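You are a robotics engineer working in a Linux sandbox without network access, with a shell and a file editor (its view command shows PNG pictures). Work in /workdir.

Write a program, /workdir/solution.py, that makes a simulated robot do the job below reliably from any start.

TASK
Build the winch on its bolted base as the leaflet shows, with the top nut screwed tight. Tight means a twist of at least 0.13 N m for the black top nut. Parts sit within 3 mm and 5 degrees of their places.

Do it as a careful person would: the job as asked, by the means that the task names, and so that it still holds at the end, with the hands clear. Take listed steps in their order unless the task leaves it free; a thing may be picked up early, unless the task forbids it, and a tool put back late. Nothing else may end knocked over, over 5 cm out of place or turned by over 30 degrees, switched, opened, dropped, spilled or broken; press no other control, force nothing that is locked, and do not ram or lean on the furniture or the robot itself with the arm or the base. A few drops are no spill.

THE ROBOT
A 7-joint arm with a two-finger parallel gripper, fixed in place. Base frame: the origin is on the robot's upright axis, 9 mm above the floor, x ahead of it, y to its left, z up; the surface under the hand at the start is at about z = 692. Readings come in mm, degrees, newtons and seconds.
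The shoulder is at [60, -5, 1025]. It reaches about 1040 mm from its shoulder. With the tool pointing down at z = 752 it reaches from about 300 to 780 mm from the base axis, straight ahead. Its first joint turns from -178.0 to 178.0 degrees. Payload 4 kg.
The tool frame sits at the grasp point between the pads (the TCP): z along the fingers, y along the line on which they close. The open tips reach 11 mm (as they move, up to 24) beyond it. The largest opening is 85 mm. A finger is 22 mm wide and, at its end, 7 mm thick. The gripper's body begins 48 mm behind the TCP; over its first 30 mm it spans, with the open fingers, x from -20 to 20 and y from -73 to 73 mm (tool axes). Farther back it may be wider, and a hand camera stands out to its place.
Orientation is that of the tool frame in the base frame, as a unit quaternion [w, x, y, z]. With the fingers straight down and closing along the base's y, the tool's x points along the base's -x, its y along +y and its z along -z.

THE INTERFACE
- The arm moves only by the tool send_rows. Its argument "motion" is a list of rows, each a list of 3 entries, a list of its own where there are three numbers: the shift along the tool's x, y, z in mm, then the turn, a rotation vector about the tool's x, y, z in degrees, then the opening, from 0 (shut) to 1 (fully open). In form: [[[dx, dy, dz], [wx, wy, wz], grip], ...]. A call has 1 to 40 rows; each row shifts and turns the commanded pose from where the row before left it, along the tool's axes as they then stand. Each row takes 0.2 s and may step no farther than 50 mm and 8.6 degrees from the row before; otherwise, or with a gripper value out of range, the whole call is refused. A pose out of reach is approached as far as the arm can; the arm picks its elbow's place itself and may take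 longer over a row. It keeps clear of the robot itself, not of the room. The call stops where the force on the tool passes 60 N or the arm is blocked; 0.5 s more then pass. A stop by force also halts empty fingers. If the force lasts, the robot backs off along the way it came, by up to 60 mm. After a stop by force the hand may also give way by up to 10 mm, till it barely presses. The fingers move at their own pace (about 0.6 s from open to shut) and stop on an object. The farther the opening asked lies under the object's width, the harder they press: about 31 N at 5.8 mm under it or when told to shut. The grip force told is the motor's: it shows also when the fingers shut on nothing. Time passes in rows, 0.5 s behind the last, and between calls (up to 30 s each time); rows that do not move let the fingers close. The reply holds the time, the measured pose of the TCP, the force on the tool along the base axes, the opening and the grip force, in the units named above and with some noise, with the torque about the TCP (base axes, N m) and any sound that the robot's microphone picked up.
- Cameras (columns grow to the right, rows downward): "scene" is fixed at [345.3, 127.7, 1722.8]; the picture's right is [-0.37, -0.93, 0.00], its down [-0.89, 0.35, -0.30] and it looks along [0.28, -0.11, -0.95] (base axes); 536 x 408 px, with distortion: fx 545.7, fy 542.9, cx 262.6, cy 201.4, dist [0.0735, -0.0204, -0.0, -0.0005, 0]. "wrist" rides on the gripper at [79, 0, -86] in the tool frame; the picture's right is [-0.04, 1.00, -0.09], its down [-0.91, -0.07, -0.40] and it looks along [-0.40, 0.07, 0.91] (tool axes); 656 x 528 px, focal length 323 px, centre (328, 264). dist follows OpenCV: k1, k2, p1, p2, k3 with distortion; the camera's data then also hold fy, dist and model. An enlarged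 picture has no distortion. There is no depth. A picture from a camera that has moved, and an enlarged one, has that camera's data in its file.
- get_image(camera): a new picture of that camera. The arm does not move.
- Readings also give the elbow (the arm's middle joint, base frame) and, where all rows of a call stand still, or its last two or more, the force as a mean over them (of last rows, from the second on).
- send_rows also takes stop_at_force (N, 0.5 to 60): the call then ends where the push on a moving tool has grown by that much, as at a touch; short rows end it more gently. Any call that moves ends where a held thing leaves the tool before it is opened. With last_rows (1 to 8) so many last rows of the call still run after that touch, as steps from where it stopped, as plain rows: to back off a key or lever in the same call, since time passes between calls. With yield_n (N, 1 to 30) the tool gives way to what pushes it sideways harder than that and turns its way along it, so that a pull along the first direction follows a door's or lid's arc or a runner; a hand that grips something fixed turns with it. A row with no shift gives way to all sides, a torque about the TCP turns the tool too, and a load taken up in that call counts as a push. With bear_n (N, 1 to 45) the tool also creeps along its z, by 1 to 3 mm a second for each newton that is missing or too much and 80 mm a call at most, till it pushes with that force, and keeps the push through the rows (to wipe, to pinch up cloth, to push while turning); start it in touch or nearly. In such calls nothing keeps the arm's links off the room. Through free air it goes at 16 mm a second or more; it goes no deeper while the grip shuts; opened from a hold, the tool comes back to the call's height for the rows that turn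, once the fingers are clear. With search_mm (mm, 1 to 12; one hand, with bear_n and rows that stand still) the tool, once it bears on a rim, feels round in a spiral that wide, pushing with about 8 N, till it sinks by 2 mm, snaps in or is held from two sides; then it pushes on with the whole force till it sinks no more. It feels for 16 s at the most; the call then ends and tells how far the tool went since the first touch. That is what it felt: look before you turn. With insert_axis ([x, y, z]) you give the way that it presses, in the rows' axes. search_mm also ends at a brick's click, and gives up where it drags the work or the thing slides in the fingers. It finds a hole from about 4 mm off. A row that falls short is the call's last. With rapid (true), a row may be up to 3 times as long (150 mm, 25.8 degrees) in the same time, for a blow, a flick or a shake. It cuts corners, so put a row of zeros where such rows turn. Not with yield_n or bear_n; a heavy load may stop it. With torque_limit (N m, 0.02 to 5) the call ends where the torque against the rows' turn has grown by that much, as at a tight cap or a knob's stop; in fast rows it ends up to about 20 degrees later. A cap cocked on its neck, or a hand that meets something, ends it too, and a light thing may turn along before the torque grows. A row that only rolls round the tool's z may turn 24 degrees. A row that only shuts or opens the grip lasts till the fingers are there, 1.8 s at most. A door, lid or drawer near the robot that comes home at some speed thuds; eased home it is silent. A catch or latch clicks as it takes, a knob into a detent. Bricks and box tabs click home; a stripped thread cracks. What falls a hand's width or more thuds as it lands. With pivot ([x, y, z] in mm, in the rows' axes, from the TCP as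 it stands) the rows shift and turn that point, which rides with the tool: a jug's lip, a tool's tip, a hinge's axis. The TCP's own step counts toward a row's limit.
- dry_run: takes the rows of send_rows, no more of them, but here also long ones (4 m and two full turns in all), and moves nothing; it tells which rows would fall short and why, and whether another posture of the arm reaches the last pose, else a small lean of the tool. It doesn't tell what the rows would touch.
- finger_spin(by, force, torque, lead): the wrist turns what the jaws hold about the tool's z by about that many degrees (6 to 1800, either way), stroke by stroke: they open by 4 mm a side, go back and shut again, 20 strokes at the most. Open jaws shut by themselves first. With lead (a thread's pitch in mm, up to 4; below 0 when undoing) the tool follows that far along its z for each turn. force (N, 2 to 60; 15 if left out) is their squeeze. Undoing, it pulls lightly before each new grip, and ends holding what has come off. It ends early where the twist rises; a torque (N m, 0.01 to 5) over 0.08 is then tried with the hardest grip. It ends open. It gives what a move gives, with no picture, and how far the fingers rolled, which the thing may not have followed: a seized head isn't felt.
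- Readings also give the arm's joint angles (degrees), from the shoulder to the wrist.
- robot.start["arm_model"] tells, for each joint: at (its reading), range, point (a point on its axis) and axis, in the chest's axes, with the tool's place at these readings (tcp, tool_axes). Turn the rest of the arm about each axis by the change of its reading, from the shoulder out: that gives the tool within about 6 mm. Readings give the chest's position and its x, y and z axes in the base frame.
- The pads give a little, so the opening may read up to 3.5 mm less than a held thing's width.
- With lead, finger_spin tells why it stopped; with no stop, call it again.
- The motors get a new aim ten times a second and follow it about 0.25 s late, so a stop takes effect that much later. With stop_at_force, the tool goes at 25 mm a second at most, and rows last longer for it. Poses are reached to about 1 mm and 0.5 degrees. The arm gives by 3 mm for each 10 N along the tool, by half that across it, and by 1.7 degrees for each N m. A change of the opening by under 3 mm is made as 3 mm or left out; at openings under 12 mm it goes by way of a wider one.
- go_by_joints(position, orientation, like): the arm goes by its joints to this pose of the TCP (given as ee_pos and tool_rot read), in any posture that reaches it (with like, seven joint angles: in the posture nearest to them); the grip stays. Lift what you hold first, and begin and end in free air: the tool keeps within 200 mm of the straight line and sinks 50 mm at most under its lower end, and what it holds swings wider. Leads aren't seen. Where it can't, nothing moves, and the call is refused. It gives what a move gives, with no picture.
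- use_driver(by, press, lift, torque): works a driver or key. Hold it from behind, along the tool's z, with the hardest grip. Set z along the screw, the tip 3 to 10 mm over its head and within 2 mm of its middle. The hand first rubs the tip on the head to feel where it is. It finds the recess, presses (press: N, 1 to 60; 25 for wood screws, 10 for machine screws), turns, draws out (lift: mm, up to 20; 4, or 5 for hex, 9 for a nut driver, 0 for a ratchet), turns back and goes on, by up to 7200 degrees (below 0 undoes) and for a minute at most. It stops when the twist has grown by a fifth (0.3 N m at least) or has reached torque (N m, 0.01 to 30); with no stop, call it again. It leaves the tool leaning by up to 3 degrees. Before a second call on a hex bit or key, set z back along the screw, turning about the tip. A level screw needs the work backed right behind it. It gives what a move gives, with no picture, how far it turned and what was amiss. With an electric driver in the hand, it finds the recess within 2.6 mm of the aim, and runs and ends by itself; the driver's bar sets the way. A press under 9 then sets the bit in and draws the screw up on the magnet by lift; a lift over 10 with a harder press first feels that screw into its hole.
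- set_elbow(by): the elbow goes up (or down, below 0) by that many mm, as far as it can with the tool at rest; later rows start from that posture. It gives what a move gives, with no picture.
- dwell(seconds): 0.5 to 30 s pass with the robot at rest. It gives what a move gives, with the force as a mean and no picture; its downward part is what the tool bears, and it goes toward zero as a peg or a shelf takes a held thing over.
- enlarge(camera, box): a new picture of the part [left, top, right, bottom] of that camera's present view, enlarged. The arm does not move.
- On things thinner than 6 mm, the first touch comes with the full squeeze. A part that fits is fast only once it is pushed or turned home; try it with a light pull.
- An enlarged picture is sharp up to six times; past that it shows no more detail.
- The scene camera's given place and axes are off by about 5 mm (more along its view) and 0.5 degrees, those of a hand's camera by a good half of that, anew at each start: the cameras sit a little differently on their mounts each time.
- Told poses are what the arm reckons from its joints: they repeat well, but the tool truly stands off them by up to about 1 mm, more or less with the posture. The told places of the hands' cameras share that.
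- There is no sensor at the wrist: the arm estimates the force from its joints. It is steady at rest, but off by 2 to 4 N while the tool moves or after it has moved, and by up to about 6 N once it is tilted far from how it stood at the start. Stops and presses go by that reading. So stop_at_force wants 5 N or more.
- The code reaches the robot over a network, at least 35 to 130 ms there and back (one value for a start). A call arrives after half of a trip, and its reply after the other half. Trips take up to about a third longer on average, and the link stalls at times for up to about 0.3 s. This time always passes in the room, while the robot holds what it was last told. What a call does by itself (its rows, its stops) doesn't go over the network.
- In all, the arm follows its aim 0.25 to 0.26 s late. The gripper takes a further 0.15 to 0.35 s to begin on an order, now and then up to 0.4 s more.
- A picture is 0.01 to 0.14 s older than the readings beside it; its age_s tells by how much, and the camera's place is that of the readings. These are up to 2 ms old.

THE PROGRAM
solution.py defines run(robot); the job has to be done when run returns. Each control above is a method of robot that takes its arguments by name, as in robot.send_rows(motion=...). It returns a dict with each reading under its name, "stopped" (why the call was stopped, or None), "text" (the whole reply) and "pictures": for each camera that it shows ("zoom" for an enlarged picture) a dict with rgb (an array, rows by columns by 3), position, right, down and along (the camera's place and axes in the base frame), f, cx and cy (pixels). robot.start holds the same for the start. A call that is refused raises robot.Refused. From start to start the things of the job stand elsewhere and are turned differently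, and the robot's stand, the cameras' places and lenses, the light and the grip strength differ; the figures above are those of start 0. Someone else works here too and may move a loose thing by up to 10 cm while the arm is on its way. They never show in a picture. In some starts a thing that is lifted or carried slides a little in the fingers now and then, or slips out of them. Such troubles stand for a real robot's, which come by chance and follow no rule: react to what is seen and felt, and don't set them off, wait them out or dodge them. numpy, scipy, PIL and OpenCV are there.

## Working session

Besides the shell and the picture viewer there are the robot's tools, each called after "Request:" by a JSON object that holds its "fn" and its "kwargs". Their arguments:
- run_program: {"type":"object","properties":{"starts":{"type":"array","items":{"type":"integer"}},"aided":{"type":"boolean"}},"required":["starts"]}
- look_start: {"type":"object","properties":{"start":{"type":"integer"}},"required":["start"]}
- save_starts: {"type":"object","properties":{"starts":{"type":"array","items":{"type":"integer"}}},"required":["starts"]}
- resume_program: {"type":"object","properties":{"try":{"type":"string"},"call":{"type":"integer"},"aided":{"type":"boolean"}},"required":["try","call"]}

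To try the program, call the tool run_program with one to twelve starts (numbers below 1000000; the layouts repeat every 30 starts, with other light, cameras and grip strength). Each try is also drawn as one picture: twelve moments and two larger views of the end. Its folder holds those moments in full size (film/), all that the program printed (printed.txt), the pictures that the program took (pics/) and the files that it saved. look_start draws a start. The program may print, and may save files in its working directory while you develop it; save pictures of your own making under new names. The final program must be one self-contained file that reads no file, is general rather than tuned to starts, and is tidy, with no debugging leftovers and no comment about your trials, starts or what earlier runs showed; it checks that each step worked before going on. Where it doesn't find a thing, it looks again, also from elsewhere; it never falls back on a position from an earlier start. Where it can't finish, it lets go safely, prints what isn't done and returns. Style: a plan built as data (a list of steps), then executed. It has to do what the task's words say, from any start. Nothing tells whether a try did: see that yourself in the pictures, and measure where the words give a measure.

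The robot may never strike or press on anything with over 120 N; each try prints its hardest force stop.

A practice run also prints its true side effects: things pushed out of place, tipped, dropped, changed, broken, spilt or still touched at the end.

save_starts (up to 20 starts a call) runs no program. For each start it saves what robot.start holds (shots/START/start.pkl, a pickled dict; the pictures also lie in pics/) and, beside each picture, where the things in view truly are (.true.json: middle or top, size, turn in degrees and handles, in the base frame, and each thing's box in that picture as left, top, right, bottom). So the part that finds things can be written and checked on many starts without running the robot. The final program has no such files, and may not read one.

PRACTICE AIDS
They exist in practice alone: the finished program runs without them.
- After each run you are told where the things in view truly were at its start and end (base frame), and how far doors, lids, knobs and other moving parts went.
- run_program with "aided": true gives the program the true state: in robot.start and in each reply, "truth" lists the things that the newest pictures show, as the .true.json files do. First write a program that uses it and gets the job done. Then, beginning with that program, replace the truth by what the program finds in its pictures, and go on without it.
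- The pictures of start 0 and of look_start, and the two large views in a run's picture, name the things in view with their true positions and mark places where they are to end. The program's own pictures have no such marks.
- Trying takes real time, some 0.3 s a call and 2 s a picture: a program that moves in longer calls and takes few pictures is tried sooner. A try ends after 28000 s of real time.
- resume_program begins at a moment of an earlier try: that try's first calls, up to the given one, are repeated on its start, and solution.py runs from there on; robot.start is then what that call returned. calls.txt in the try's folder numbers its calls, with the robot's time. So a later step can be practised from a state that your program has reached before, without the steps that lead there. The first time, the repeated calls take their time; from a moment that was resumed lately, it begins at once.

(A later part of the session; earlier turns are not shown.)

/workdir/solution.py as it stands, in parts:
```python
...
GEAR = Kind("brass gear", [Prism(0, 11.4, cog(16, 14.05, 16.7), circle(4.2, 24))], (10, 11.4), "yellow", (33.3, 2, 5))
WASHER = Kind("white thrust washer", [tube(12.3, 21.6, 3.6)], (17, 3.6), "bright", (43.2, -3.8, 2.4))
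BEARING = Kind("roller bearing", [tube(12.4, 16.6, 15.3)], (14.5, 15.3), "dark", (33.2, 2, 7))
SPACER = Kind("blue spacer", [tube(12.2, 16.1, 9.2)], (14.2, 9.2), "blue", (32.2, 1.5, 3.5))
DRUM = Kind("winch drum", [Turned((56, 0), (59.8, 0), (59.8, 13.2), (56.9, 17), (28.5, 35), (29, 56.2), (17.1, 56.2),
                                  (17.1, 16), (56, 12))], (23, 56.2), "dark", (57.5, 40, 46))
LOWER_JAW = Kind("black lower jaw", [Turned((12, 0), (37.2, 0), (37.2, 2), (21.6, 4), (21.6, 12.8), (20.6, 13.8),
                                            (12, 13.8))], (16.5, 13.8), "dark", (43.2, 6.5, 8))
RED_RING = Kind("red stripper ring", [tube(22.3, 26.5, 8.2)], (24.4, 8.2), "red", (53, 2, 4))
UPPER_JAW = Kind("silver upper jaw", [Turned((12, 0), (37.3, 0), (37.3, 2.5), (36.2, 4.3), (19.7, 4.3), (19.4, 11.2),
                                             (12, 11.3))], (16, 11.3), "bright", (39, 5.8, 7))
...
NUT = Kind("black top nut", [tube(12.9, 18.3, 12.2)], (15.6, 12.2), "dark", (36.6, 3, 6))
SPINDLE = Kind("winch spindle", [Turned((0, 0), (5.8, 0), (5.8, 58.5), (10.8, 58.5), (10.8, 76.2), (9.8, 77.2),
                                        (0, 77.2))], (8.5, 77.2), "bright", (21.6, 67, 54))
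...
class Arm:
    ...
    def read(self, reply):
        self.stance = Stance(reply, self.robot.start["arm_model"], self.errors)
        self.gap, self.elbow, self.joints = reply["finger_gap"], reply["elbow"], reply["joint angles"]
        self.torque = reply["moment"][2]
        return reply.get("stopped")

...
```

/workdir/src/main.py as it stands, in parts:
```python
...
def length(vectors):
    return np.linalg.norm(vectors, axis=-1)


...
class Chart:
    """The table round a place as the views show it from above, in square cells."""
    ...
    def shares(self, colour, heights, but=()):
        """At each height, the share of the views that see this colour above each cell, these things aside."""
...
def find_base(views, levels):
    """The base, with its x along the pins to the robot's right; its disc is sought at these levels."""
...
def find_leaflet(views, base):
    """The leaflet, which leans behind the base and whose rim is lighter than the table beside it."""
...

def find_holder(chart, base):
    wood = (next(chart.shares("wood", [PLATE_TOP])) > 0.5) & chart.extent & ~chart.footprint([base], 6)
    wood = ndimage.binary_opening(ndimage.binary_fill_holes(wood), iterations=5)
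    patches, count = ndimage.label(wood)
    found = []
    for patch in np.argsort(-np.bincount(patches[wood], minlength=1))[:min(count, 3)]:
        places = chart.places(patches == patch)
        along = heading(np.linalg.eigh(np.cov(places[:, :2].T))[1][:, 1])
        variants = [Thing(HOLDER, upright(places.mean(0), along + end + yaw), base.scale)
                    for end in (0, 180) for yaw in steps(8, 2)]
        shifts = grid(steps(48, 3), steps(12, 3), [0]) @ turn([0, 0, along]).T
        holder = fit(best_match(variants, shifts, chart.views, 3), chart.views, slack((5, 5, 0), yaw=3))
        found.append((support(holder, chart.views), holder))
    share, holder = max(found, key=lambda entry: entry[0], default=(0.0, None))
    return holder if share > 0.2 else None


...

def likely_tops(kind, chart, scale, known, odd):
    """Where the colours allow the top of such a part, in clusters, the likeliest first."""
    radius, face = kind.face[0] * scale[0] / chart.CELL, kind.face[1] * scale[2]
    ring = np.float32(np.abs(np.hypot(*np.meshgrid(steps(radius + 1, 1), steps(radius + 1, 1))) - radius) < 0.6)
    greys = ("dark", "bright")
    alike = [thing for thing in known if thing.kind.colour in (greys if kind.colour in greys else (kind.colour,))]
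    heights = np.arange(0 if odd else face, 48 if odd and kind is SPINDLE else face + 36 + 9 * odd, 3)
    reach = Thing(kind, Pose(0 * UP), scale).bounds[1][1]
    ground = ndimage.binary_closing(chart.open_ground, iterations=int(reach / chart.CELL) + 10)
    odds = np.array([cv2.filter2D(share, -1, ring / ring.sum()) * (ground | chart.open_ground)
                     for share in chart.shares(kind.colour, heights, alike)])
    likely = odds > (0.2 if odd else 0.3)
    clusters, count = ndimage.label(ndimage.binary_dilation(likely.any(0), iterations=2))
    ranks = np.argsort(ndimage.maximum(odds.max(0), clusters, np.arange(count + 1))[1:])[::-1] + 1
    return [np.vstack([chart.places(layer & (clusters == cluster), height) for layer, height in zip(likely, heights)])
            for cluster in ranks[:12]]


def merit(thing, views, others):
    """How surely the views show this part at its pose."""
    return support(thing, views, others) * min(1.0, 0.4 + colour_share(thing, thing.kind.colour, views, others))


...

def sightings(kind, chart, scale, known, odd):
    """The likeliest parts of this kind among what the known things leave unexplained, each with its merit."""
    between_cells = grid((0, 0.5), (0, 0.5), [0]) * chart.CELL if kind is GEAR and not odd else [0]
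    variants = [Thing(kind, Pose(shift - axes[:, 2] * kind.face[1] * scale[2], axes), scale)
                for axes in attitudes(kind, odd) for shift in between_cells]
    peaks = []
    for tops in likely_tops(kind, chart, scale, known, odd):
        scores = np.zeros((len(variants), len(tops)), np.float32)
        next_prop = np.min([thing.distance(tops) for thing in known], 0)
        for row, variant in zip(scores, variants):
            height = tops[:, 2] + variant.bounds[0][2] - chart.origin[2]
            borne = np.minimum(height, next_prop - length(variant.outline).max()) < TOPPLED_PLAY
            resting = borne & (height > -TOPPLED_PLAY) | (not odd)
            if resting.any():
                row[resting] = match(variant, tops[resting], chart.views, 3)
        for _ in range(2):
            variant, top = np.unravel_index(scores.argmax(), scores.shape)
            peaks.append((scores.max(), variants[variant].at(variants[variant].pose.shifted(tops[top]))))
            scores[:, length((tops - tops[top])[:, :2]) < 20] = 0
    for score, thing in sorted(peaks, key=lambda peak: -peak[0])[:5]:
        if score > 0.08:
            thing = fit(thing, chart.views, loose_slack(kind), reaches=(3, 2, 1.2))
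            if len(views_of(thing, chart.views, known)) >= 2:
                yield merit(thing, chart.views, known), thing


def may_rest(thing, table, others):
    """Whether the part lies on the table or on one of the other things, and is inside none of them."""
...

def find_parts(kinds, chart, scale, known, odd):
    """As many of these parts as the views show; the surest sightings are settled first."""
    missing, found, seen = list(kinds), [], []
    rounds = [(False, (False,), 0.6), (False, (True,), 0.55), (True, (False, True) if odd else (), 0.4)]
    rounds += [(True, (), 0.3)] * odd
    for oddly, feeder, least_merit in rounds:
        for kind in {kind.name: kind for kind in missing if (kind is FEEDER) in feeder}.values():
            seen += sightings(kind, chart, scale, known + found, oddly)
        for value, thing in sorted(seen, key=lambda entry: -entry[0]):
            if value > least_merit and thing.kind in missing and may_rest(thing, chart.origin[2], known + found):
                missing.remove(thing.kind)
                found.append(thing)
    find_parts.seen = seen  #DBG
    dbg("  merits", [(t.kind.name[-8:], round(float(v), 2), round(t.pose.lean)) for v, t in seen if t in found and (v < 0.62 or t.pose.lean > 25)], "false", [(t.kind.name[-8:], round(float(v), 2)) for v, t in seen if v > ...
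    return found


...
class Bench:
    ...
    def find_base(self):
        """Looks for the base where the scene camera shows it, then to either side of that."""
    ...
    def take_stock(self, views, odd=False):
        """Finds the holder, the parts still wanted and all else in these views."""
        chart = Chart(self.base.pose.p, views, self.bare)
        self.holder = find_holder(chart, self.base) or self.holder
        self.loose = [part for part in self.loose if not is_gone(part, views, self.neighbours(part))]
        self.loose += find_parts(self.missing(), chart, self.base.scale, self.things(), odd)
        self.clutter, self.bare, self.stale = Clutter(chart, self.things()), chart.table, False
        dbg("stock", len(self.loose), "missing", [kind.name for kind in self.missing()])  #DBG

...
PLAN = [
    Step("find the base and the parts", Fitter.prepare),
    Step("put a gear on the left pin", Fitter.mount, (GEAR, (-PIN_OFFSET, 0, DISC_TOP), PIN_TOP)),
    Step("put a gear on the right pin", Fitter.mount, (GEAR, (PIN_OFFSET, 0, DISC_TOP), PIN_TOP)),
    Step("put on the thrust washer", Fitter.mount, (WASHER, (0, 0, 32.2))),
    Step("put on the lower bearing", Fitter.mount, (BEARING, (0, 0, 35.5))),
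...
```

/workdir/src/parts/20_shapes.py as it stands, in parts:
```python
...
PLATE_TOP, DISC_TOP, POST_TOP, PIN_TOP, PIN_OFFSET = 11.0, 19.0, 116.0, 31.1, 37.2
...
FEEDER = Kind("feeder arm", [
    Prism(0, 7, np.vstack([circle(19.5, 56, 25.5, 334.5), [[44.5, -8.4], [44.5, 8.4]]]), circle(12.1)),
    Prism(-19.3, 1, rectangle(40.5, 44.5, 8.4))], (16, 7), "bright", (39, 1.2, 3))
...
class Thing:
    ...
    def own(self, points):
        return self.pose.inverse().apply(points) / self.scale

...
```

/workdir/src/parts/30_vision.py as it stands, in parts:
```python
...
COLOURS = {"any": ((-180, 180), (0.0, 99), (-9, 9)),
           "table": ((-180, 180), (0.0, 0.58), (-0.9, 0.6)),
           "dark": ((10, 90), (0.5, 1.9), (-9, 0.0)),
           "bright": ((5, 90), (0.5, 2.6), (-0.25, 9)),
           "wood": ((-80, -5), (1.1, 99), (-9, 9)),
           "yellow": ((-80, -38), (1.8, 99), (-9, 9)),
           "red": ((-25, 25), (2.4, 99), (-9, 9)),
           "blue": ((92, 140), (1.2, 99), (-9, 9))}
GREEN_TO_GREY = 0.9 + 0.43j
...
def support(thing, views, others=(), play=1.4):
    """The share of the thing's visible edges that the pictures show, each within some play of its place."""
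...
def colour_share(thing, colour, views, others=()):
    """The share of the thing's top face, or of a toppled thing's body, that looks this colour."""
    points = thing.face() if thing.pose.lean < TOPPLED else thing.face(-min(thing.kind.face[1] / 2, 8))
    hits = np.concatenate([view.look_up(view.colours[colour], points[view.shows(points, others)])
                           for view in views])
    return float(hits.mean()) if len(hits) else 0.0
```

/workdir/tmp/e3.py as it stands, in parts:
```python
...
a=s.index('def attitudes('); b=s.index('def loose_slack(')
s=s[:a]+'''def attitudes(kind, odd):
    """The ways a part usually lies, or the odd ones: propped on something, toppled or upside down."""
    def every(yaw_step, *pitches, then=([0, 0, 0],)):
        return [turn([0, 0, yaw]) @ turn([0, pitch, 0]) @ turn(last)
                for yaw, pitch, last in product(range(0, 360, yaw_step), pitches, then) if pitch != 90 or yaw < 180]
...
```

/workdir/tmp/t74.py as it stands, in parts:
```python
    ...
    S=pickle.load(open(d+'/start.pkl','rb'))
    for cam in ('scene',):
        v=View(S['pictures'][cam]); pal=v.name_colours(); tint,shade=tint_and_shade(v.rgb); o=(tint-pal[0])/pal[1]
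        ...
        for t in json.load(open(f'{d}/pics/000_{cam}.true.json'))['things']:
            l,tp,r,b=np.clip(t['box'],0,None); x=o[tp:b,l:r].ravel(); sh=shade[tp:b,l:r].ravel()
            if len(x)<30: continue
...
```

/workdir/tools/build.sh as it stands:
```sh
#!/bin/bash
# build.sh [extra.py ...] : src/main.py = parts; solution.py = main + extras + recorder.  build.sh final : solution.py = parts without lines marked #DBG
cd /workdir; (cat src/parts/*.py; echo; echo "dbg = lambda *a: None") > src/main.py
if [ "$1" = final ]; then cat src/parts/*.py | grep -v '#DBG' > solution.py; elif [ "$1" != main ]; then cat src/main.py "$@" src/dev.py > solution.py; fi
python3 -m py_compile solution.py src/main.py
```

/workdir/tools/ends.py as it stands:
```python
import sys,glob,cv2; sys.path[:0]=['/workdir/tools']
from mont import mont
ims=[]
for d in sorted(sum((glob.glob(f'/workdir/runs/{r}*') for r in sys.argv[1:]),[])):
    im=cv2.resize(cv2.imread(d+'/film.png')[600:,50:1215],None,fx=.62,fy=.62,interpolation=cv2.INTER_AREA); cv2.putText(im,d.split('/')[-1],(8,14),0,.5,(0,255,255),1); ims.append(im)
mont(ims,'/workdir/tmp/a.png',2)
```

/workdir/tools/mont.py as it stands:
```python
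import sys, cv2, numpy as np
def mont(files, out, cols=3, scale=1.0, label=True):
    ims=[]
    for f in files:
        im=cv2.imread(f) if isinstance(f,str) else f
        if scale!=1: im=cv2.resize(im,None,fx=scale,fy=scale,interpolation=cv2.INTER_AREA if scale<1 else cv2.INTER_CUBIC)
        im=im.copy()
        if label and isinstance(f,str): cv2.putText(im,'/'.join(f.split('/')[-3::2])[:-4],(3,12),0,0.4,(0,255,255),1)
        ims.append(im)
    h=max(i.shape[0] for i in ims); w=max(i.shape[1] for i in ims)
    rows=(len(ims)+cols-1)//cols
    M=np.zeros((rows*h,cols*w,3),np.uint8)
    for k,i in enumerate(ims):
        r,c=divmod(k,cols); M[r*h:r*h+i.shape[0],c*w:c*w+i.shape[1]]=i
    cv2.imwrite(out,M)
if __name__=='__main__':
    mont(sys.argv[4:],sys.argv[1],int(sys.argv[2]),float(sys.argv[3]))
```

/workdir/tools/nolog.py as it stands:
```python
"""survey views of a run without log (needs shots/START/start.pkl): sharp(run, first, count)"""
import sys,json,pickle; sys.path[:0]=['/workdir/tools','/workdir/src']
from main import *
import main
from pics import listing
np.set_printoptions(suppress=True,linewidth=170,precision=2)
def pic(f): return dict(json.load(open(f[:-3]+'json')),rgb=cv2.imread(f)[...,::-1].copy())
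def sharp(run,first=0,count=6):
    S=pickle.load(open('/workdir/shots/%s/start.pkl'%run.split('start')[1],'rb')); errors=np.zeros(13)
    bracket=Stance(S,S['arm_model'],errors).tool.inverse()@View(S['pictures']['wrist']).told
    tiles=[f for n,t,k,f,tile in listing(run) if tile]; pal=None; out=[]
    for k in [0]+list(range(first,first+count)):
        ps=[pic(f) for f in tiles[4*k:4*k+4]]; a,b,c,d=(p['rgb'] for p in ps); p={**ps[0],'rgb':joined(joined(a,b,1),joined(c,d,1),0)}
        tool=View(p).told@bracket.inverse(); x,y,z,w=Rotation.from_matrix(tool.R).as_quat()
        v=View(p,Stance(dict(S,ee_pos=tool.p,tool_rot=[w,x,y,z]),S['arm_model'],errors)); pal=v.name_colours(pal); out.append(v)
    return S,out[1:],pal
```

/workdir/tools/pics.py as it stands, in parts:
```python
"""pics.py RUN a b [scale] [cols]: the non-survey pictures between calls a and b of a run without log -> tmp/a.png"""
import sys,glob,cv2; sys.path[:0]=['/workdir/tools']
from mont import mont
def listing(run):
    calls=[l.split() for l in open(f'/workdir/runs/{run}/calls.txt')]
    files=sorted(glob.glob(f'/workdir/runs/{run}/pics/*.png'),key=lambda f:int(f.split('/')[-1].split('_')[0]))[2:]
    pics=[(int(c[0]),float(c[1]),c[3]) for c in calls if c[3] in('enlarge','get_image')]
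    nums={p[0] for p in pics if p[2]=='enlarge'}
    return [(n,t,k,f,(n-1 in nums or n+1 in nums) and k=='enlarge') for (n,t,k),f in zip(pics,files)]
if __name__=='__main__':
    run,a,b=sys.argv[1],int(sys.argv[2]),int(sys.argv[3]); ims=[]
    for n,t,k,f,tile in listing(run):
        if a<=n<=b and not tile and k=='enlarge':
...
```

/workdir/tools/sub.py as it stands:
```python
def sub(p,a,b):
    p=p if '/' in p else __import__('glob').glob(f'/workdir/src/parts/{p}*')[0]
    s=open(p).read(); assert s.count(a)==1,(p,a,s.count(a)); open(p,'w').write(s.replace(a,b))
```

```bash
cd /workdir && sed -i "s/np.clip(t\['box'\],0,None)/np.clip(t.get('box',[0,0,0,0]),0,None)/; s/for cam in ('scene',):/for cam in sys.argv[1:]:/" tmp/t74.py; python3 tmp/t74.py scene; grep -n '"wood"\|"yellow"\|"red"\|\.colour\b' src/parts/*.py | cut -c1-150; sed -n '/def cover/,/^def match/p' src/parts/30_vision.py
```

```text
palette               58 dir [-27. -24. -14.  -5.   0.] size [-0.4 -0.3 -0.2 -0.1 -0.1] shade [0.15 0.16 0.2  0.27 0.28]
brass gear           116 dir [-73. -68. -57. -43. -36.] size [1.6 2.1 3.  4.3 5.2] shade [-0.75 -0.64 -0.39 -0.07  0.25]
white thrust washer   58 dir [ 2.  7. 27. 44. 51.] size [0.7 0.9 1.  1.1 1.2] shade [0.12 0.27 0.49 0.65 0.7 ]
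roller bearing       116 dir [-29.  19.  39.  57.  64.] size [0.3 0.4 0.6 0.8 1.6] shade [-1.09 -1.   -0.77 -0.57 -0.49]
blue spacer           58 dir [100. 103. 111. 123. 125.] size [1.5 1.6 2.3 3.3 3.4] shade [-0.93 -0.82 -0.57 -0.27 -0.2 ]
winch drum            58 dir [ 6. 41. 55. 65. 68.] size [0.7 0.8 1.  1.1 1.2] shade [-1.44 -1.08 -0.82 -0.63 -0.4 ]
black lower jaw       58 dir [27. 33. 45. 55. 58.] size [1.  1.  1.1 1.2 1.3] shade [-1.29 -1.22 -0.99 -0.66 -0.57]
red stripper ring     57 dir [-26. -23.  -3.   9.  16.] size [2.3 2.5 3.3 4.8 5.1] shade [-0.83 -0.76 -0.51 -0.2  -0.16]
silver upper jaw      58 dir [22. 29. 44. 55. 58.] size [0.9 0.9 1.1 1.2 1.2] shade [-0.22 -0.09  0.08  0.24  0.45]
black top nut         58 dir [10. 22. 40. 56. 66.] size [0.3 0.4 0.6 0.7 0.8] shade [-1.38 -1.26 -1.08 -0.63 -0.47]
wooden parts holder   33 dir [-44. -41. -25. -10.  -3.] size [1.4 1.5 1.9 2.4 2.7] shade [-0.36 -0.32 -0.13  0.07  0.1 ]
src/parts/20_shapes.py:120:GEAR = Kind("brass gear", [Prism(0, 11.4, cog(16, 14.05, 16.7), circle(4.2, 24))], (10, 11.4), "yellow", (33.3, 2, 5))
src/parts/20_shapes.py:128:RED_RING = Kind("red stripper ring", [tube(22.3, 26.5, 8.2)], (24.4, 8.2), "red", (53, 2, 4))
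src/parts/30_vision.py:11:           "wood": ((-80, -5), (1.1, 99), (-9, 9)),
src/parts/30_vision.py:12:           "yellow": ((-80, -38), (1.8, 99), (-9, 9)),
src/parts/30_vision.py:13:           "red": ((-25, 25), (2.4, 99), (-9, 9)),
src/parts/30_vision.py:159:        wood = ndimage.binary_fill_holes(ndimage.binary_closing(self.colours["wood"], iterations=2))
src/parts/35_find.py:129:    wood = (next(chart.shares("wood", [PLATE_TOP])) > 0.5) & chart.extent & ~chart.footprint([base], 6)
src/parts/35_find.py:176:    alike = [thing for thing in known if thing.kind.colour in (greys if kind.colour in greys else (kind.colour,))]
src/parts/35_find.py:181:                     for share in chart.shares(kind.colour, heights, alike)])
src/parts/35_find.py:191:    return support(thing, views, others) * min(1.0, 0.4 + colour_share(thing, thing.kind.colour, views, others))
    def cover(self, things):
        """The pixels that these things take up."""
        covered = np.zeros_like(self.fingers)
        for thing in things:
            corners = cv2.convexHull(self.project(thing.outline).clip(-9999, 9999).astype(np.int32))
            cv2.polylines(cv2.fillConvexPoly(covered, corners, 1), [corners], True, 1, 7)
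        return covered > 0

    def widest_wood(self):
        """The middle and the radius, in pixels, of the widest patch of wood or brass that lies on the table."""
        wood = ndimage.binary_fill_holes(ndimage.binary_closing(self.colours["wood"], iterations=2))
        width = ndimage.distance_transform_edt(np.pad(wood, 1))[1:-1, 1:-1]
        on_table = cv2.blur(self.colours["table"].astype(np.float32), tuple(self.size // 2)) > 0.3
        row, column = np.unravel_index((width * on_table).argmax(), wood.shape)
        return np.array([column, row], float), width[row, column] * on_table[row, column]


# ---------------------------------------------------------------- fitting shapes to pictures

INDEPENDENT_POINTS = 25  # the errors of one picture's edge points go together; they count as so many


def match(thing, shifts, views, step, others=()):
```

```bash
cd /workdir; grep -n "merit(\|sightings(\|likely_tops(" src/parts/*.py | cut -c1-140; cat > tmp/e73.py <<'E'
import sys; sys.path[:0]=['/workdir/tools']
from sub import sub
sub('30','''           "dark": ((10, 90), (0.5, 1.9), (-9, 0.0)),
           "bright": ((5, 90), (0.5, 2.6), (-0.25, 9)),
           "wood": ((-80, -5), (1.1, 99), (-9, 9)),
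           "yellow": ((-80, -38), (1.8, 99), (-9, 9)),
           "red": ((-25, 25), (2.4, 99), (-9, 9)),
''','''           "other": ((-180, 180), (0.58, 99), (-9, 9)),
           "dark": ((10, 90), (0.5, 1.9), (-9, 0.0)),
           "bright": ((0, 90), (0.5, 2.6), (-0.3, 9)),
           "wood": ((-88, -2), (1.1, 99), (-9, 9)),
           "yellow": ((-88, -36), (1.8, 99), (-9, 9)),
           "red": ((-45, 30), (2.4, 99), (-9, 9)),
''')
sub('35','def likely_tops(kind, chart, scale, known, odd):','def likely_tops(kind, colour, chart, scale, known, odd):')
sub('35','''    greys = ("dark", "bright")
    alike = [thing for thing in known if thing.kind.colour in (greys if kind.colour in greys else (kind.colour,))]
''','''    greys = ("dark", "bright")
    kindred = COLOURS if colour == "other" else greys if colour in greys else (colour,)
    alike = [thing for thing in known if thing.kind.colour in kindred]
''')
sub('35','chart.shares(kind.colour, heights, alike)','chart.shares(colour, heights, alike)')
sub('35','def merit(thing, views, others):','def merit(thing, colour, views, others):')
sub('35','colour_share(thing, thing.kind.colour, views, others)','colour_share(thing, colour, views, others)')
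sub('35','def sightings(kind, chart, scale, known, odd):','def sightings(kind, colour, chart, scale, known, odd):')
sub('35','likely_tops(kind, chart, scale, known, odd):','likely_tops(kind, colour, chart, scale, known, odd):')
sub('35','merit(thing, chart.views, known)','merit(thing, colour, chart.views, known)')
sub('35','''def find_parts(kinds, chart, scale, known, odd):
    """As many of these parts as the views show; the surest sightings are settled first."""
    missing, found, seen = list(kinds), [], []
    rounds = [(False, (False,), 0.6), (False, (True,), 0.55), (True, (False, True) if odd else (), 0.4)]
    rounds += [(True, (), 0.3)] * odd
    for oddly, feeder, least_merit in rounds:
        for kind in {kind.name: kind for kind in missing if (kind is FEEDER) in feeder}.values():
            seen += sightings(kind, chart, scale, known + found, oddly)
        for value, thing in sorted(seen, key=lambda entry: -entry[0]):
            if value > least_merit and thing.kind in missing and may_rest(thing, chart.origin[2], known + found):
''','''# A round of the search: the least merit that counts, whether it seeks the round parts and the feeder arm,
# whether lying in odd ways, and in which colour if not in their own.
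Search = namedtuple("Search", "least round_parts feeder odd colour", defaults=(False, False, False, None))
USUAL_SEARCHES = [Search(0.6, round_parts=True), Search(0.55, feeder=True)]
ODD_SEARCHES = [Search(0.6, round_parts=True, colour="other"),
                Search(0.4, round_parts=True, feeder=True, odd=True), Search(0.3)]


def find_parts(kinds, chart, scale, known, odd):
    """As many of these parts as the views show; the surest sightings are settled first."""
    missing, found, seen = list(kinds), [], []
    for search in USUAL_SEARCHES + ODD_SEARCHES * odd:
        for kind in {kind.name: kind for kind in missing}.values():
            if search.feeder if kind is FEEDER else search.round_parts:
                new = sightings(kind, search.colour or kind.colour, chart, scale, known + found, search.odd)
                seen += [(value, thing) for value, thing in new if value > search.least or not search.colour]
        for value, thing in sorted(seen, key=lambda entry: -entry[0]):
            if value > search.least and thing.kind in missing and may_rest(thing, chart.origin[2], known + found):
''')
sub('35','''def find_holder(chart, base):
    wood = (next(chart.shares("wood", [PLATE_TOP])) > 0.5)''','''def find_holder(chart, base, colour="wood", least=0.2):
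    wood = (next(chart.shares(colour, [PLATE_TOP])) > 0.5)''')
sub('35','return holder if share > 0.2 else None','return holder if share > least else None')
sub('50','self.holder = find_holder(chart, self.base) or self.holder','self.holder = find_holder(chart, self.base) or self.holder or find_holder(chart, self.base, "other", 0.3)')
E
python3 tmp/e73.py && tools/build.sh main && cat > tmp/t76.py <<'E'
import sys,time,resource; sys.path[:0]=['/workdir/tools']
from nolog import *
ALL=[s.arguments[0] for s in PLAN if s.arguments]; nm=lambda k:''.join(w[:2] for w in k.name.split())
main.ODD_SEARCHES[1:]=[]
for s in sys.argv[1:]:
    S,vs,pal=sharp(f'045_start{s}'); base=find_base(vs,S['ee_pos'][2]-np.arange(200,430,4)); chart=Chart(base.pose.p,vs)
    h,h2=find_holder(chart,base),find_holder(chart,base,'other',.3)
    known=[base,h,find_leaflet(vs,base)]; t=time.time()
    found=find_parts(ALL,chart,base.scale,known,False); t=time.time()-t
    print(s,'found',len(found),'%.0fs'%t,'holder %.2f'%support(h,vs),h2 and 'other off %.1f'%length(h.pose.p-h2.pose.p))
    false={nm(k):round(max([v for v,x in sightings(k,'other',chart,base.scale,known+found,False) if may_rest(x,base.pose.p[2],known+found)],default=0),2) for k in ALL if k is not FEEDER}
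    print('   best false by shape',' '.join('%s %.2f'%kv for kv in false.items() if kv[1]>.3))
    out=[]
    for c in ('red','blue','yellow','bright'):
        keep=[v.colours[c] for v in vs]
        for v in vs: v.colours[c]=np.zeros_like(v.colours[c])
        lost=[x for x in found if x.kind.colour==c and x.kind is not FEEDER]
        again=find_parts([x.kind for x in lost],chart,base.scale,known+[x for x in found if x not in lost],True)
        out.append('%s %d/%d off %.1f'%(c,len(again),len(lost),max([min(length(a.pose.p-x.pose.p) for x in lost if x.kind is a.kind) for a in again],default=0)))
        for v,k in zip(vs,keep): v.colours[c]=k
    print('   broken:',', '.join(out),'rss',resource.getrusage(0).ru_maxrss//1024,flush=True)
E
(python3 tmp/t76.py 89033 42618 20329 > tmp/o1.txt 2>&1 & python3 tmp/t76.py 76244 15424 77353 > tmp/o2.txt 2>&1; wait); cat tmp/o1.txt tmp/o2.txt
```

```text
src/parts/35_find.py:171:def likely_tops(kind, chart, scale, known, odd):
src/parts/35_find.py:189:def merit(thing, views, others):
src/parts/35_find.py:203:def sightings(kind, chart, scale, known, odd):
src/parts/35_find.py:209:    for tops in likely_tops(kind, chart, scale, known, odd):
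src/parts/35_find.py:226:                yield merit(thing, chart.views, known), thing
src/parts/35_find.py:246:            seen += sightings(kind, chart, scale, known + found, oddly)
Still running in the background as job /tmp/bash_jobs.1000/97c09307e343 (pid 2977).
```

```bash
cd /workdir && cat tmp/o1.txt tmp/o2.txt
```

```text
89033 found 12 44s holder 0.58 other off 0.0
   best false by shape brge 0.32 blsp 0.35 restri 0.35
   broken: red 1/1 off 0.0, blue 1/1 off 0.0, yellow 2/2 off 0.0, bright 3/3 off 0.0 rss 345
42618 found 13 43s holder 0.60 other off 0.0
   best false by shape brge 0.31 robe 0.55 blsp 0.47 restri 0.42 bltonu 0.37
   broken: red 1/1 off 0.0, blue 1/1 off 0.0, yellow 2/2 off 0.0, bright 3/3 off 0.0 rss 481
76244 found 13 31s holder 0.60 other off 0.0
   best false by shape robe 0.48 blsp 0.36 restri 0.33 bltonu 0.32
   broken: red 1/1 off 0.0, blue 1/1 off 0.0, yellow 2/2 off 0.0, bright 3/3 off 0.0 rss 315
15424 found 13 27s holder 0.56 other off 0.0
   best false by shape blsp 0.32 restri 0.34 bltonu 0.33
   broken: red 1/1 off 0.0, blue 1/1 off 0.0, yellow 2/2 off 0.0, bright 2/3 off 0.0 rss 468
77353 found 13 39s holder 0.59 other off 0.1
   best false by shape brge 0.41 robe 0.50 blsp 0.42 restri 0.32
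   broken: red 1/1 off 0.0, blue 1/1 off 0.0, yellow 2/2 off 0.0, bright 3/3 off 0.0 rss 500
```

```bash
cd /workdir && tail -3 tmp/o1.txt; cat > tmp/e74.py <<'E'
import sys; sys.path[:0]=['/workdir/tools']
from sub import sub
p='/workdir/src/parts/35_find.py'; s=open(p).read()
a=s.index('# A round of the search'); b=s.index('        for value, thing in sorted(seen')
s=s[:a]+'''# A round of the search: the least merit that counts, the kinds that it seeks, whether lying in odd ways,
# and in which colour if not in their own.
Search = namedtuple("Search", "least kinds odd colour", defaults=((), False, None))
DARK_PARTS = (BEARING, DRUM, LOWER_JAW, NUT)
LIGHT_PARTS = (GEAR, WASHER, SPACER, RED_RING, UPPER_JAW, SPINDLE)
USUAL_SEARCHES = [Search(0.6, DARK_PARTS + LIGHT_PARTS), Search(0.55, (FEEDER,))]
ODD_SEARCHES = [Search(0.6, LIGHT_PARTS, colour="other"),
                Search(0.4, (*DARK_PARTS, *LIGHT_PARTS, FEEDER), odd=True), Search(0.3)]


def find_parts(kinds, chart, scale, known, odd):
    """As many of these parts as the views show; the surest sightings are settled first."""
    missing, found, seen = list(kinds), [], []
    for search in USUAL_SEARCHES + ODD_SEARCHES * odd:
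        for kind in search.kinds:
            if kind in missing:
                new = sightings(kind, search.colour or kind.colour, chart, scale, known + found, search.odd)
                seen += [(value, thing) for value, thing in new if value > search.least or not search.colour]
'''+s[b:]
open(p,'w').write(s)
E
python3 tmp/e74.py && tools/build.sh final && rm -rf tmp/src_047 && cp -r src/parts tmp/src_047 && md5sum solution.py && grep -c "DBG\|dbg\|checkpoint" solution.py; cat > tmp/t77.py <<'E'
import sys,time,resource; sys.path[:0]=['/workdir/tools']
from nolog import *
ALL=[s.arguments[0] for s in PLAN if s.arguments]
S,vs,pal=sharp('045_start89033'); base=find_base(vs,S['ee_pos'][2]-np.arange(200,430,4)); chart=Chart(base.pose.p,vs)
known=[base,find_holder(chart,base),find_leaflet(vs,base)]
for v in vs: v.colours['red'][:]=False
t=time.time(); found=find_parts(ALL,chart,base.scale,known,True)
print(len(found),'%.0fs'%(time.time()-t),[(x.kind.name,x.pose.p.round().tolist(),round(x.pose.lean)) for x in found[-2:]],resource.getrusage(0).ru_maxrss//1024)
E
python3 tmp/t77.py
```

```text
20329 found 13 36s holder 0.59 other off 0.0
   best false by shape robe 0.53 blsp 0.37 blloja 0.32 restri 0.38
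   broken: red 1/1 off 0.0, blue 1/1 off 0.0, yellow 2/2 off 0.0, bright 3/3 off 0.0 rss 485
cbb3c4d90d19248991b30c26b7f976c5  solution.py
0
13 172s [('red stripper ring', [699.0, 311.0, 759.0], 0), ('feeder arm', [571.0, 120.0, 777.0], 90)] 351
```

Request:
{"fn": "run_program", "kwargs": {"starts": [89033,55617,11394,5103,40708,4367]}}

```text
start 89033: the program ran to its end; ended at 1055 s after 524 calls; force stops 0; side effects: none; picture: runs/047_start89033/film.png
truly, at the start (base frame, mm): brass gear middle [406.0, 236.0, 765.0], turned -49.0 degrees; brass gear middle [503.0, -113.0, 765.0], turned 128.0 degrees; white thrust washer middle [593.0, -138.0, 781.0], turned 110.0 degrees; roller bearing middle [754.0, 7.0, 767.0], turned -91.0 degrees; roller bearing middle [625.0, 284.0, 767.0], turned -60.0 degrees; blue spacer middle [568.0, 151.0, 764.0], turned 104.0 degrees; winch drum middle [711.0, 167.0, 789.0], turned -87.0 degrees; black lower jaw middle [696.0, -152.0, 766.0], turned -25.0 degrees; red stripper ring middle [699.0, 311.0, 763.0], turned 143.0 degrees; silver upper jaw middle [726.0, -316.0, 765.0], turned 80.0 degrees; feeder arm middle [564.0, 109.0, 774.0], turned -153.0 degrees; winch spindle middle [471.0, -365.0, 801.0], turned -41.0 degrees; black top nut middle [566.0, 347.0, 765.0], turned 110.0 degrees; bottle cap middle [434.0, 40.0, 944.0], turned -131.0 degrees; vinegar bottle middle [434.0, 40.0, 854.0], turned -131.0 degrees
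truly, at the end (base frame, mm): winch drum middle [631.0, -5.0, 812.0], turned -102.0 degrees; black lower jaw middle [631.0, -4.0, 851.0], turned -10.0 degrees; silver upper jaw middle [631.0, -4.0, 864.0], turned 110.0 degrees; feeder arm middle [629.0, -17.0, 864.0], turned -97.0 degrees; winch spindle middle [631.0, -4.0, 864.0], turned 5.0 degrees; black top nut middle [631.0, -4.0, 887.0], turned -88.0 degrees; bottle cap middle [434.0, 40.0, 944.0], turned -131.0 degrees; vinegar bottle middle [434.0, 40.0, 854.0], turned -131.0 degrees; winch leaflet middle [911.0, -10.0, 884.0], turned -96.0 degrees; wooden parts holder middle [596.0, -212.0, 780.0], turned -88.0 degrees
The winch is built and its top nut is tight.

start 55617: the program ran to its end; ended at 976 s after 524 calls; force stops 0; side effects: none; picture: runs/047_start55617/film.png
truly, at the start (base frame, mm): brass gear middle [410.0, 440.0, 741.0], turned 119.0 degrees; brass gear middle [603.0, 492.0, 741.0], turned 142.0 degrees; white thrust washer middle [508.0, 18.0, 757.0], turned 109.0 degrees; roller bearing middle [516.0, 520.0, 743.0], turned -22.0 degrees; roller bearing middle [454.0, 245.0, 743.0], turned -92.0 degrees; blue spacer middle [486.0, 335.0, 740.0], turned 5.0 degrees; winch drum middle [670.0, 320.0, 765.0], turned 10.0 degrees; black lower jaw middle [638.0, -39.0, 742.0], turned -100.0 degrees; red stripper ring middle [612.0, -178.0, 740.0], turned -6.0 degrees; silver upper jaw middle [336.0, 300.0, 741.0], turned -69.0 degrees; feeder arm middle [486.0, 152.0, 745.0], turned -167.0 degrees; winch spindle middle [481.0, -158.0, 776.0], turned 25.0 degrees; black top nut middle [570.0, 372.0, 742.0], turned 155.0 degrees; wooden parts holder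 middle [523.0, -56.0, 756.0], turned -78.0 degrees
truly, at the end (base frame, mm): winch drum middle [577.0, 158.0, 787.0], turned -5.0 degrees; black lower jaw middle [578.0, 157.0, 823.0], turned -85.0 degrees; red stripper ring middle [578.0, 157.0, 824.0], turned 54.0 degrees; silver upper jaw middle [578.0, 157.0, 836.0], turned -98.0 degrees; feeder arm middle [579.0, 145.0, 836.0], turned -83.0 degrees; winch spindle middle [578.0, 157.0, 836.0], turned 55.0 degrees; black top nut middle [578.0, 157.0, 857.0], turned 115.0 degrees; wooden parts holder middle [523.0, -56.0, 756.0], turned -78.0 degrees; bottle cap middle [751.0, -159.0, 916.0], turned -94.0 degrees; vinegar bottle middle [751.0, -159.0, 828.0], turned -94.0 degrees; winch leaflet middle [866.0, 186.0, 854.0], turned -84.0 degrees
The winch is built and its top nut is tight.

start 11394: the program ran to its end; ended at 918 s after 451 calls; force stops 0; side effects: none; picture: runs/047_start11394/film.png
truly, at the start (base frame, mm): brass gear middle [630.0, 211.0, 641.0], turned 60.0 degrees; brass gear middle [621.0, 280.0, 641.0], turned 80.0 degrees; white thrust washer middle [453.0, -159.0, 656.0], turned 74.0 degrees; roller bearing middle [422.0, -81.0, 643.0], turned 14.0 degrees; roller bearing middle [383.0, -5.0, 643.0], turned 74.0 degrees; blue spacer middle [512.0, 72.0, 640.0], turned -165.0 degrees; winch drum middle [617.0, 118.0, 664.0], turned -112.0 degrees; black lower jaw middle [639.0, -360.0, 642.0], turned -143.0 degrees; red stripper ring middle [563.0, -244.0, 639.0], turned 162.0 degrees; silver upper jaw middle [540.0, 338.0, 641.0], turned 94.0 degrees; feeder arm middle [368.0, -235.0, 639.0], turned -64.0 degrees; winch spindle middle [688.0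, -132.0, 674.0], turned 6.0 degrees; black top nut middle [699.0, -52.0, 641.0], turned -33.0 degrees; wooden parts holder middle [446.0, -240.0, 655.0], turned -95.0 degrees; winch leaflet middle [829.0, -79.0, 758.0], turned -97.0 degrees
truly, at the end (base frame, mm): winch drum middle [566.0, -44.0, 685.0], turned -127.0 degrees; black lower jaw middle [565.0, -44.0, 720.0], turned -114.0 degrees; silver upper jaw middle [565.0, -45.0, 733.0], turned 64.0 degrees; feeder arm middle [562.0, -57.0, 733.0], turned -98.0 degrees; winch spindle middle [565.0, -44.0, 732.0], turned 21.0 degrees; black top nut middle [565.0, -45.0, 753.0], turned 49.0 degrees; bottle cap middle [363.0, 176.0, 814.0], turned 3.0 degrees; vinegar bottle middle [363.0, 176.0, 728.0], turned 3.0 degrees; winch leaflet middle [829.0, -79.0, 758.0], turned -97.0 degrees; wooden parts holder middle [446.0, -240.0, 655.0], turned -95.0 degrees
The winch is built and its top nut is tight.

start 5103: the program ran to its end; ended at 848 s after 418 calls; force stops 0; side effects: none; picture: runs/047_start5103/film.png
truly, at the start (base frame, mm): brass gear middle [487.0, 166.0, 852.0], turned -122.0 degrees; brass gear middle [379.0, 56.0, 852.0], turned 27.0 degrees; white thrust washer middle [456.0, -159.0, 868.0], turned -114.0 degrees; roller bearing middle [623.0, -270.0, 854.0], turned 19.0 degrees; roller bearing middle [555.0, 110.0, 854.0], turned 85.0 degrees; blue spacer middle [432.0, 409.0, 851.0], turned -14.0 degrees; winch drum middle [728.0, 181.0, 876.0], turned -20.0 degrees; black lower jaw middle [534.0, -271.0, 853.0], turned -106.0 degrees; red stripper ring middle [721.0, 349.0, 851.0], turned -126.0 degrees; silver upper jaw middle [715.0, -14.0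, 852.0], turned -27.0 degrees; feeder arm middle [366.0, -177.0, 851.0], turned -96.0 degrees; winch spindle middle [439.0, -88.0, 887.0], turned -131.0 degrees; black top nut middle [383.0, -38.0, 853.0], turned 165.0 degrees; wooden parts holder middle [431.0, -245.0, 867.0], turned -106.0 degrees; bottle cap middle [628.0, -527.0, 1053.0], turned -159.0 degrees; vinegar bottle middle [628.0, -527.0, 953.0], turned -159.0 degrees
truly, at the end (base frame, mm): winch drum middle [569.0, -21.0, 898.0], turned -35.0 degrees; black lower jaw middle [569.0, -21.0, 935.0], turned -77.0 degrees; silver upper jaw middle [570.0, -21.0, 948.0], turned -28.0 degrees; feeder arm middle [566.0, -35.0, 948.0], turned -102.0 degrees; winch spindle middle [569.0, -21.0, 948.0], turned -116.0 degrees; black top nut middle [569.0, -21.0, 969.0], turned -148.0 degrees; wooden parts holder middle [431.0, -245.0, 867.0], turned -106.0 degrees; winch leaflet middle [881.0, -109.0, 990.0], turned -102.0 degrees
The winch is built and its top nut is tight.

start 40708: the program ran to its end; ended at 869 s after 463 calls; force stops 0; side effects: none; picture: runs/047_start40708/film.png
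truly, at the start (base frame, mm): brass gear middle [235.0, 513.0, 837.0], turned 48.0 degrees; brass gear middle [294.0, 554.0, 837.0], turned -115.0 degrees; white thrust washer middle [377.0, 124.0, 854.0], turned -51.0 degrees; roller bearing middle [457.0, 473.0, 839.0], turned -60.0 degrees; roller bearing middle [417.0, 613.0, 839.0], turned -179.0 degrees; blue spacer middle [662.0, 408.0, 836.0], turned -155.0 degrees; winch drum middle [567.0, 568.0, 862.0], turned -59.0 degrees; black lower jaw middle [636.0, 35.0, 838.0], turned -39.0 degrees; red stripper ring middle [692.0, 271.0, 835.0], turned -59.0 degrees; silver upper jaw middle [340.0, 438.0, 837.0], turned -86.0 degrees; feeder arm middle [353.0, 330.0, 835.0], turned -104.0 degrees; winch spindle middle [724.0, 182.0, 874.0], turned 171.0 degrees; black top nut middle [565.0, 186.0, 837.0], turned 164.0 degrees
truly, at the end (base frame, mm): winch drum middle [526.0, 342.0, 886.0], turned -74.0 degrees; black lower jaw middle [527.0, 342.0, 925.0], turned -9.0 degrees; silver upper jaw middle [527.0, 342.0, 939.0], turned -116.0 degrees; feeder arm middle [530.0, 329.0, 939.0], turned -78.0 degrees; winch spindle middle [527.0, 343.0, 939.0], turned -167.0 degrees; black top nut middle [527.0, 342.0, 963.0], turned -103.0 degrees; wooden parts holder middle [442.0, 66.0, 853.0], turned -41.0 degrees; winch leaflet middle [827.0, 412.0, 964.0], turned -77.0 degrees
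put on the lower bearing: the roller bearing has moved
The winch is built and its top nut is tight.

start 4367: the program ran to its end; ended at 938 s after 481 calls; force stops 0; side effects: none; picture: runs/047_start4367/film.png
truly, at the start (base frame, mm): brass gear middle [655.0, -184.0, 649.0], turned 121.0 degrees; brass gear middle [329.0, 49.0, 649.0], turned 141.0 degrees; white thrust washer middle [438.0, -330.0, 665.0], turned 63.0 degrees; roller bearing middle [365.0, 131.0, 651.0], turned 39.0 degrees; roller bearing middle [648.0, -74.0, 651.0], turned 18.0 degrees; blue spacer middle [448.0, -9.0, 648.0], turned -64.0 degrees; winch drum middle [571.0, 100.0, 673.0], turned 56.0 degrees; black lower jaw middle [572.0, -275.0, 650.0], turned -99.0 degrees; red stripper ring middle [343.0, -181.0, 647.0], turned 142.0 degrees; silver upper jaw middle [512.0, 297.0, 649.0], turned 170.0 degrees; feeder arm middle [511.0, -442.0, 647.0], turned -81.0 degrees; winch spindle middle [579.0, -347.0, 684.0], turned -63.0 degrees; black top nut middle [386.0, -3.0, 649.0], turned 127.0 degrees
truly, at the end (base frame, mm): winch drum middle [540.0, -123.0, 696.0], turned 26.0 degrees; black lower jaw middle [540.0, -124.0, 734.0], turned -84.0 degrees; silver upper jaw middle [539.0, -123.0, 747.0], turned 125.0 degrees; feeder arm middle [537.0, -137.0, 747.0], turned -97.0 degrees; winch spindle middle [540.0, -123.0, 747.0], turned -48.0 degrees; black top nut middle [539.0, -123.0, 769.0], turned -104.0 degrees; bottle cap middle [238.0, -320.0, 825.0], turned -50.0 degrees; vinegar bottle middle [238.0, -320.0, 736.0], turned -50.0 degrees; wooden parts holder middle [424.0, -406.0, 664.0], turned -100.0 degrees; winch leaflet middle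 [812.0, -158.0, 767.0], turned -97.0 degrees
put on the upper bearing: the roller bearing has moved
The winch is built and its top nut is tight.
```

```bash
cd /workdir && cp solution.py tmp/final_047.py; python3 tools/ends.py 047
```

```text
(no output)
```

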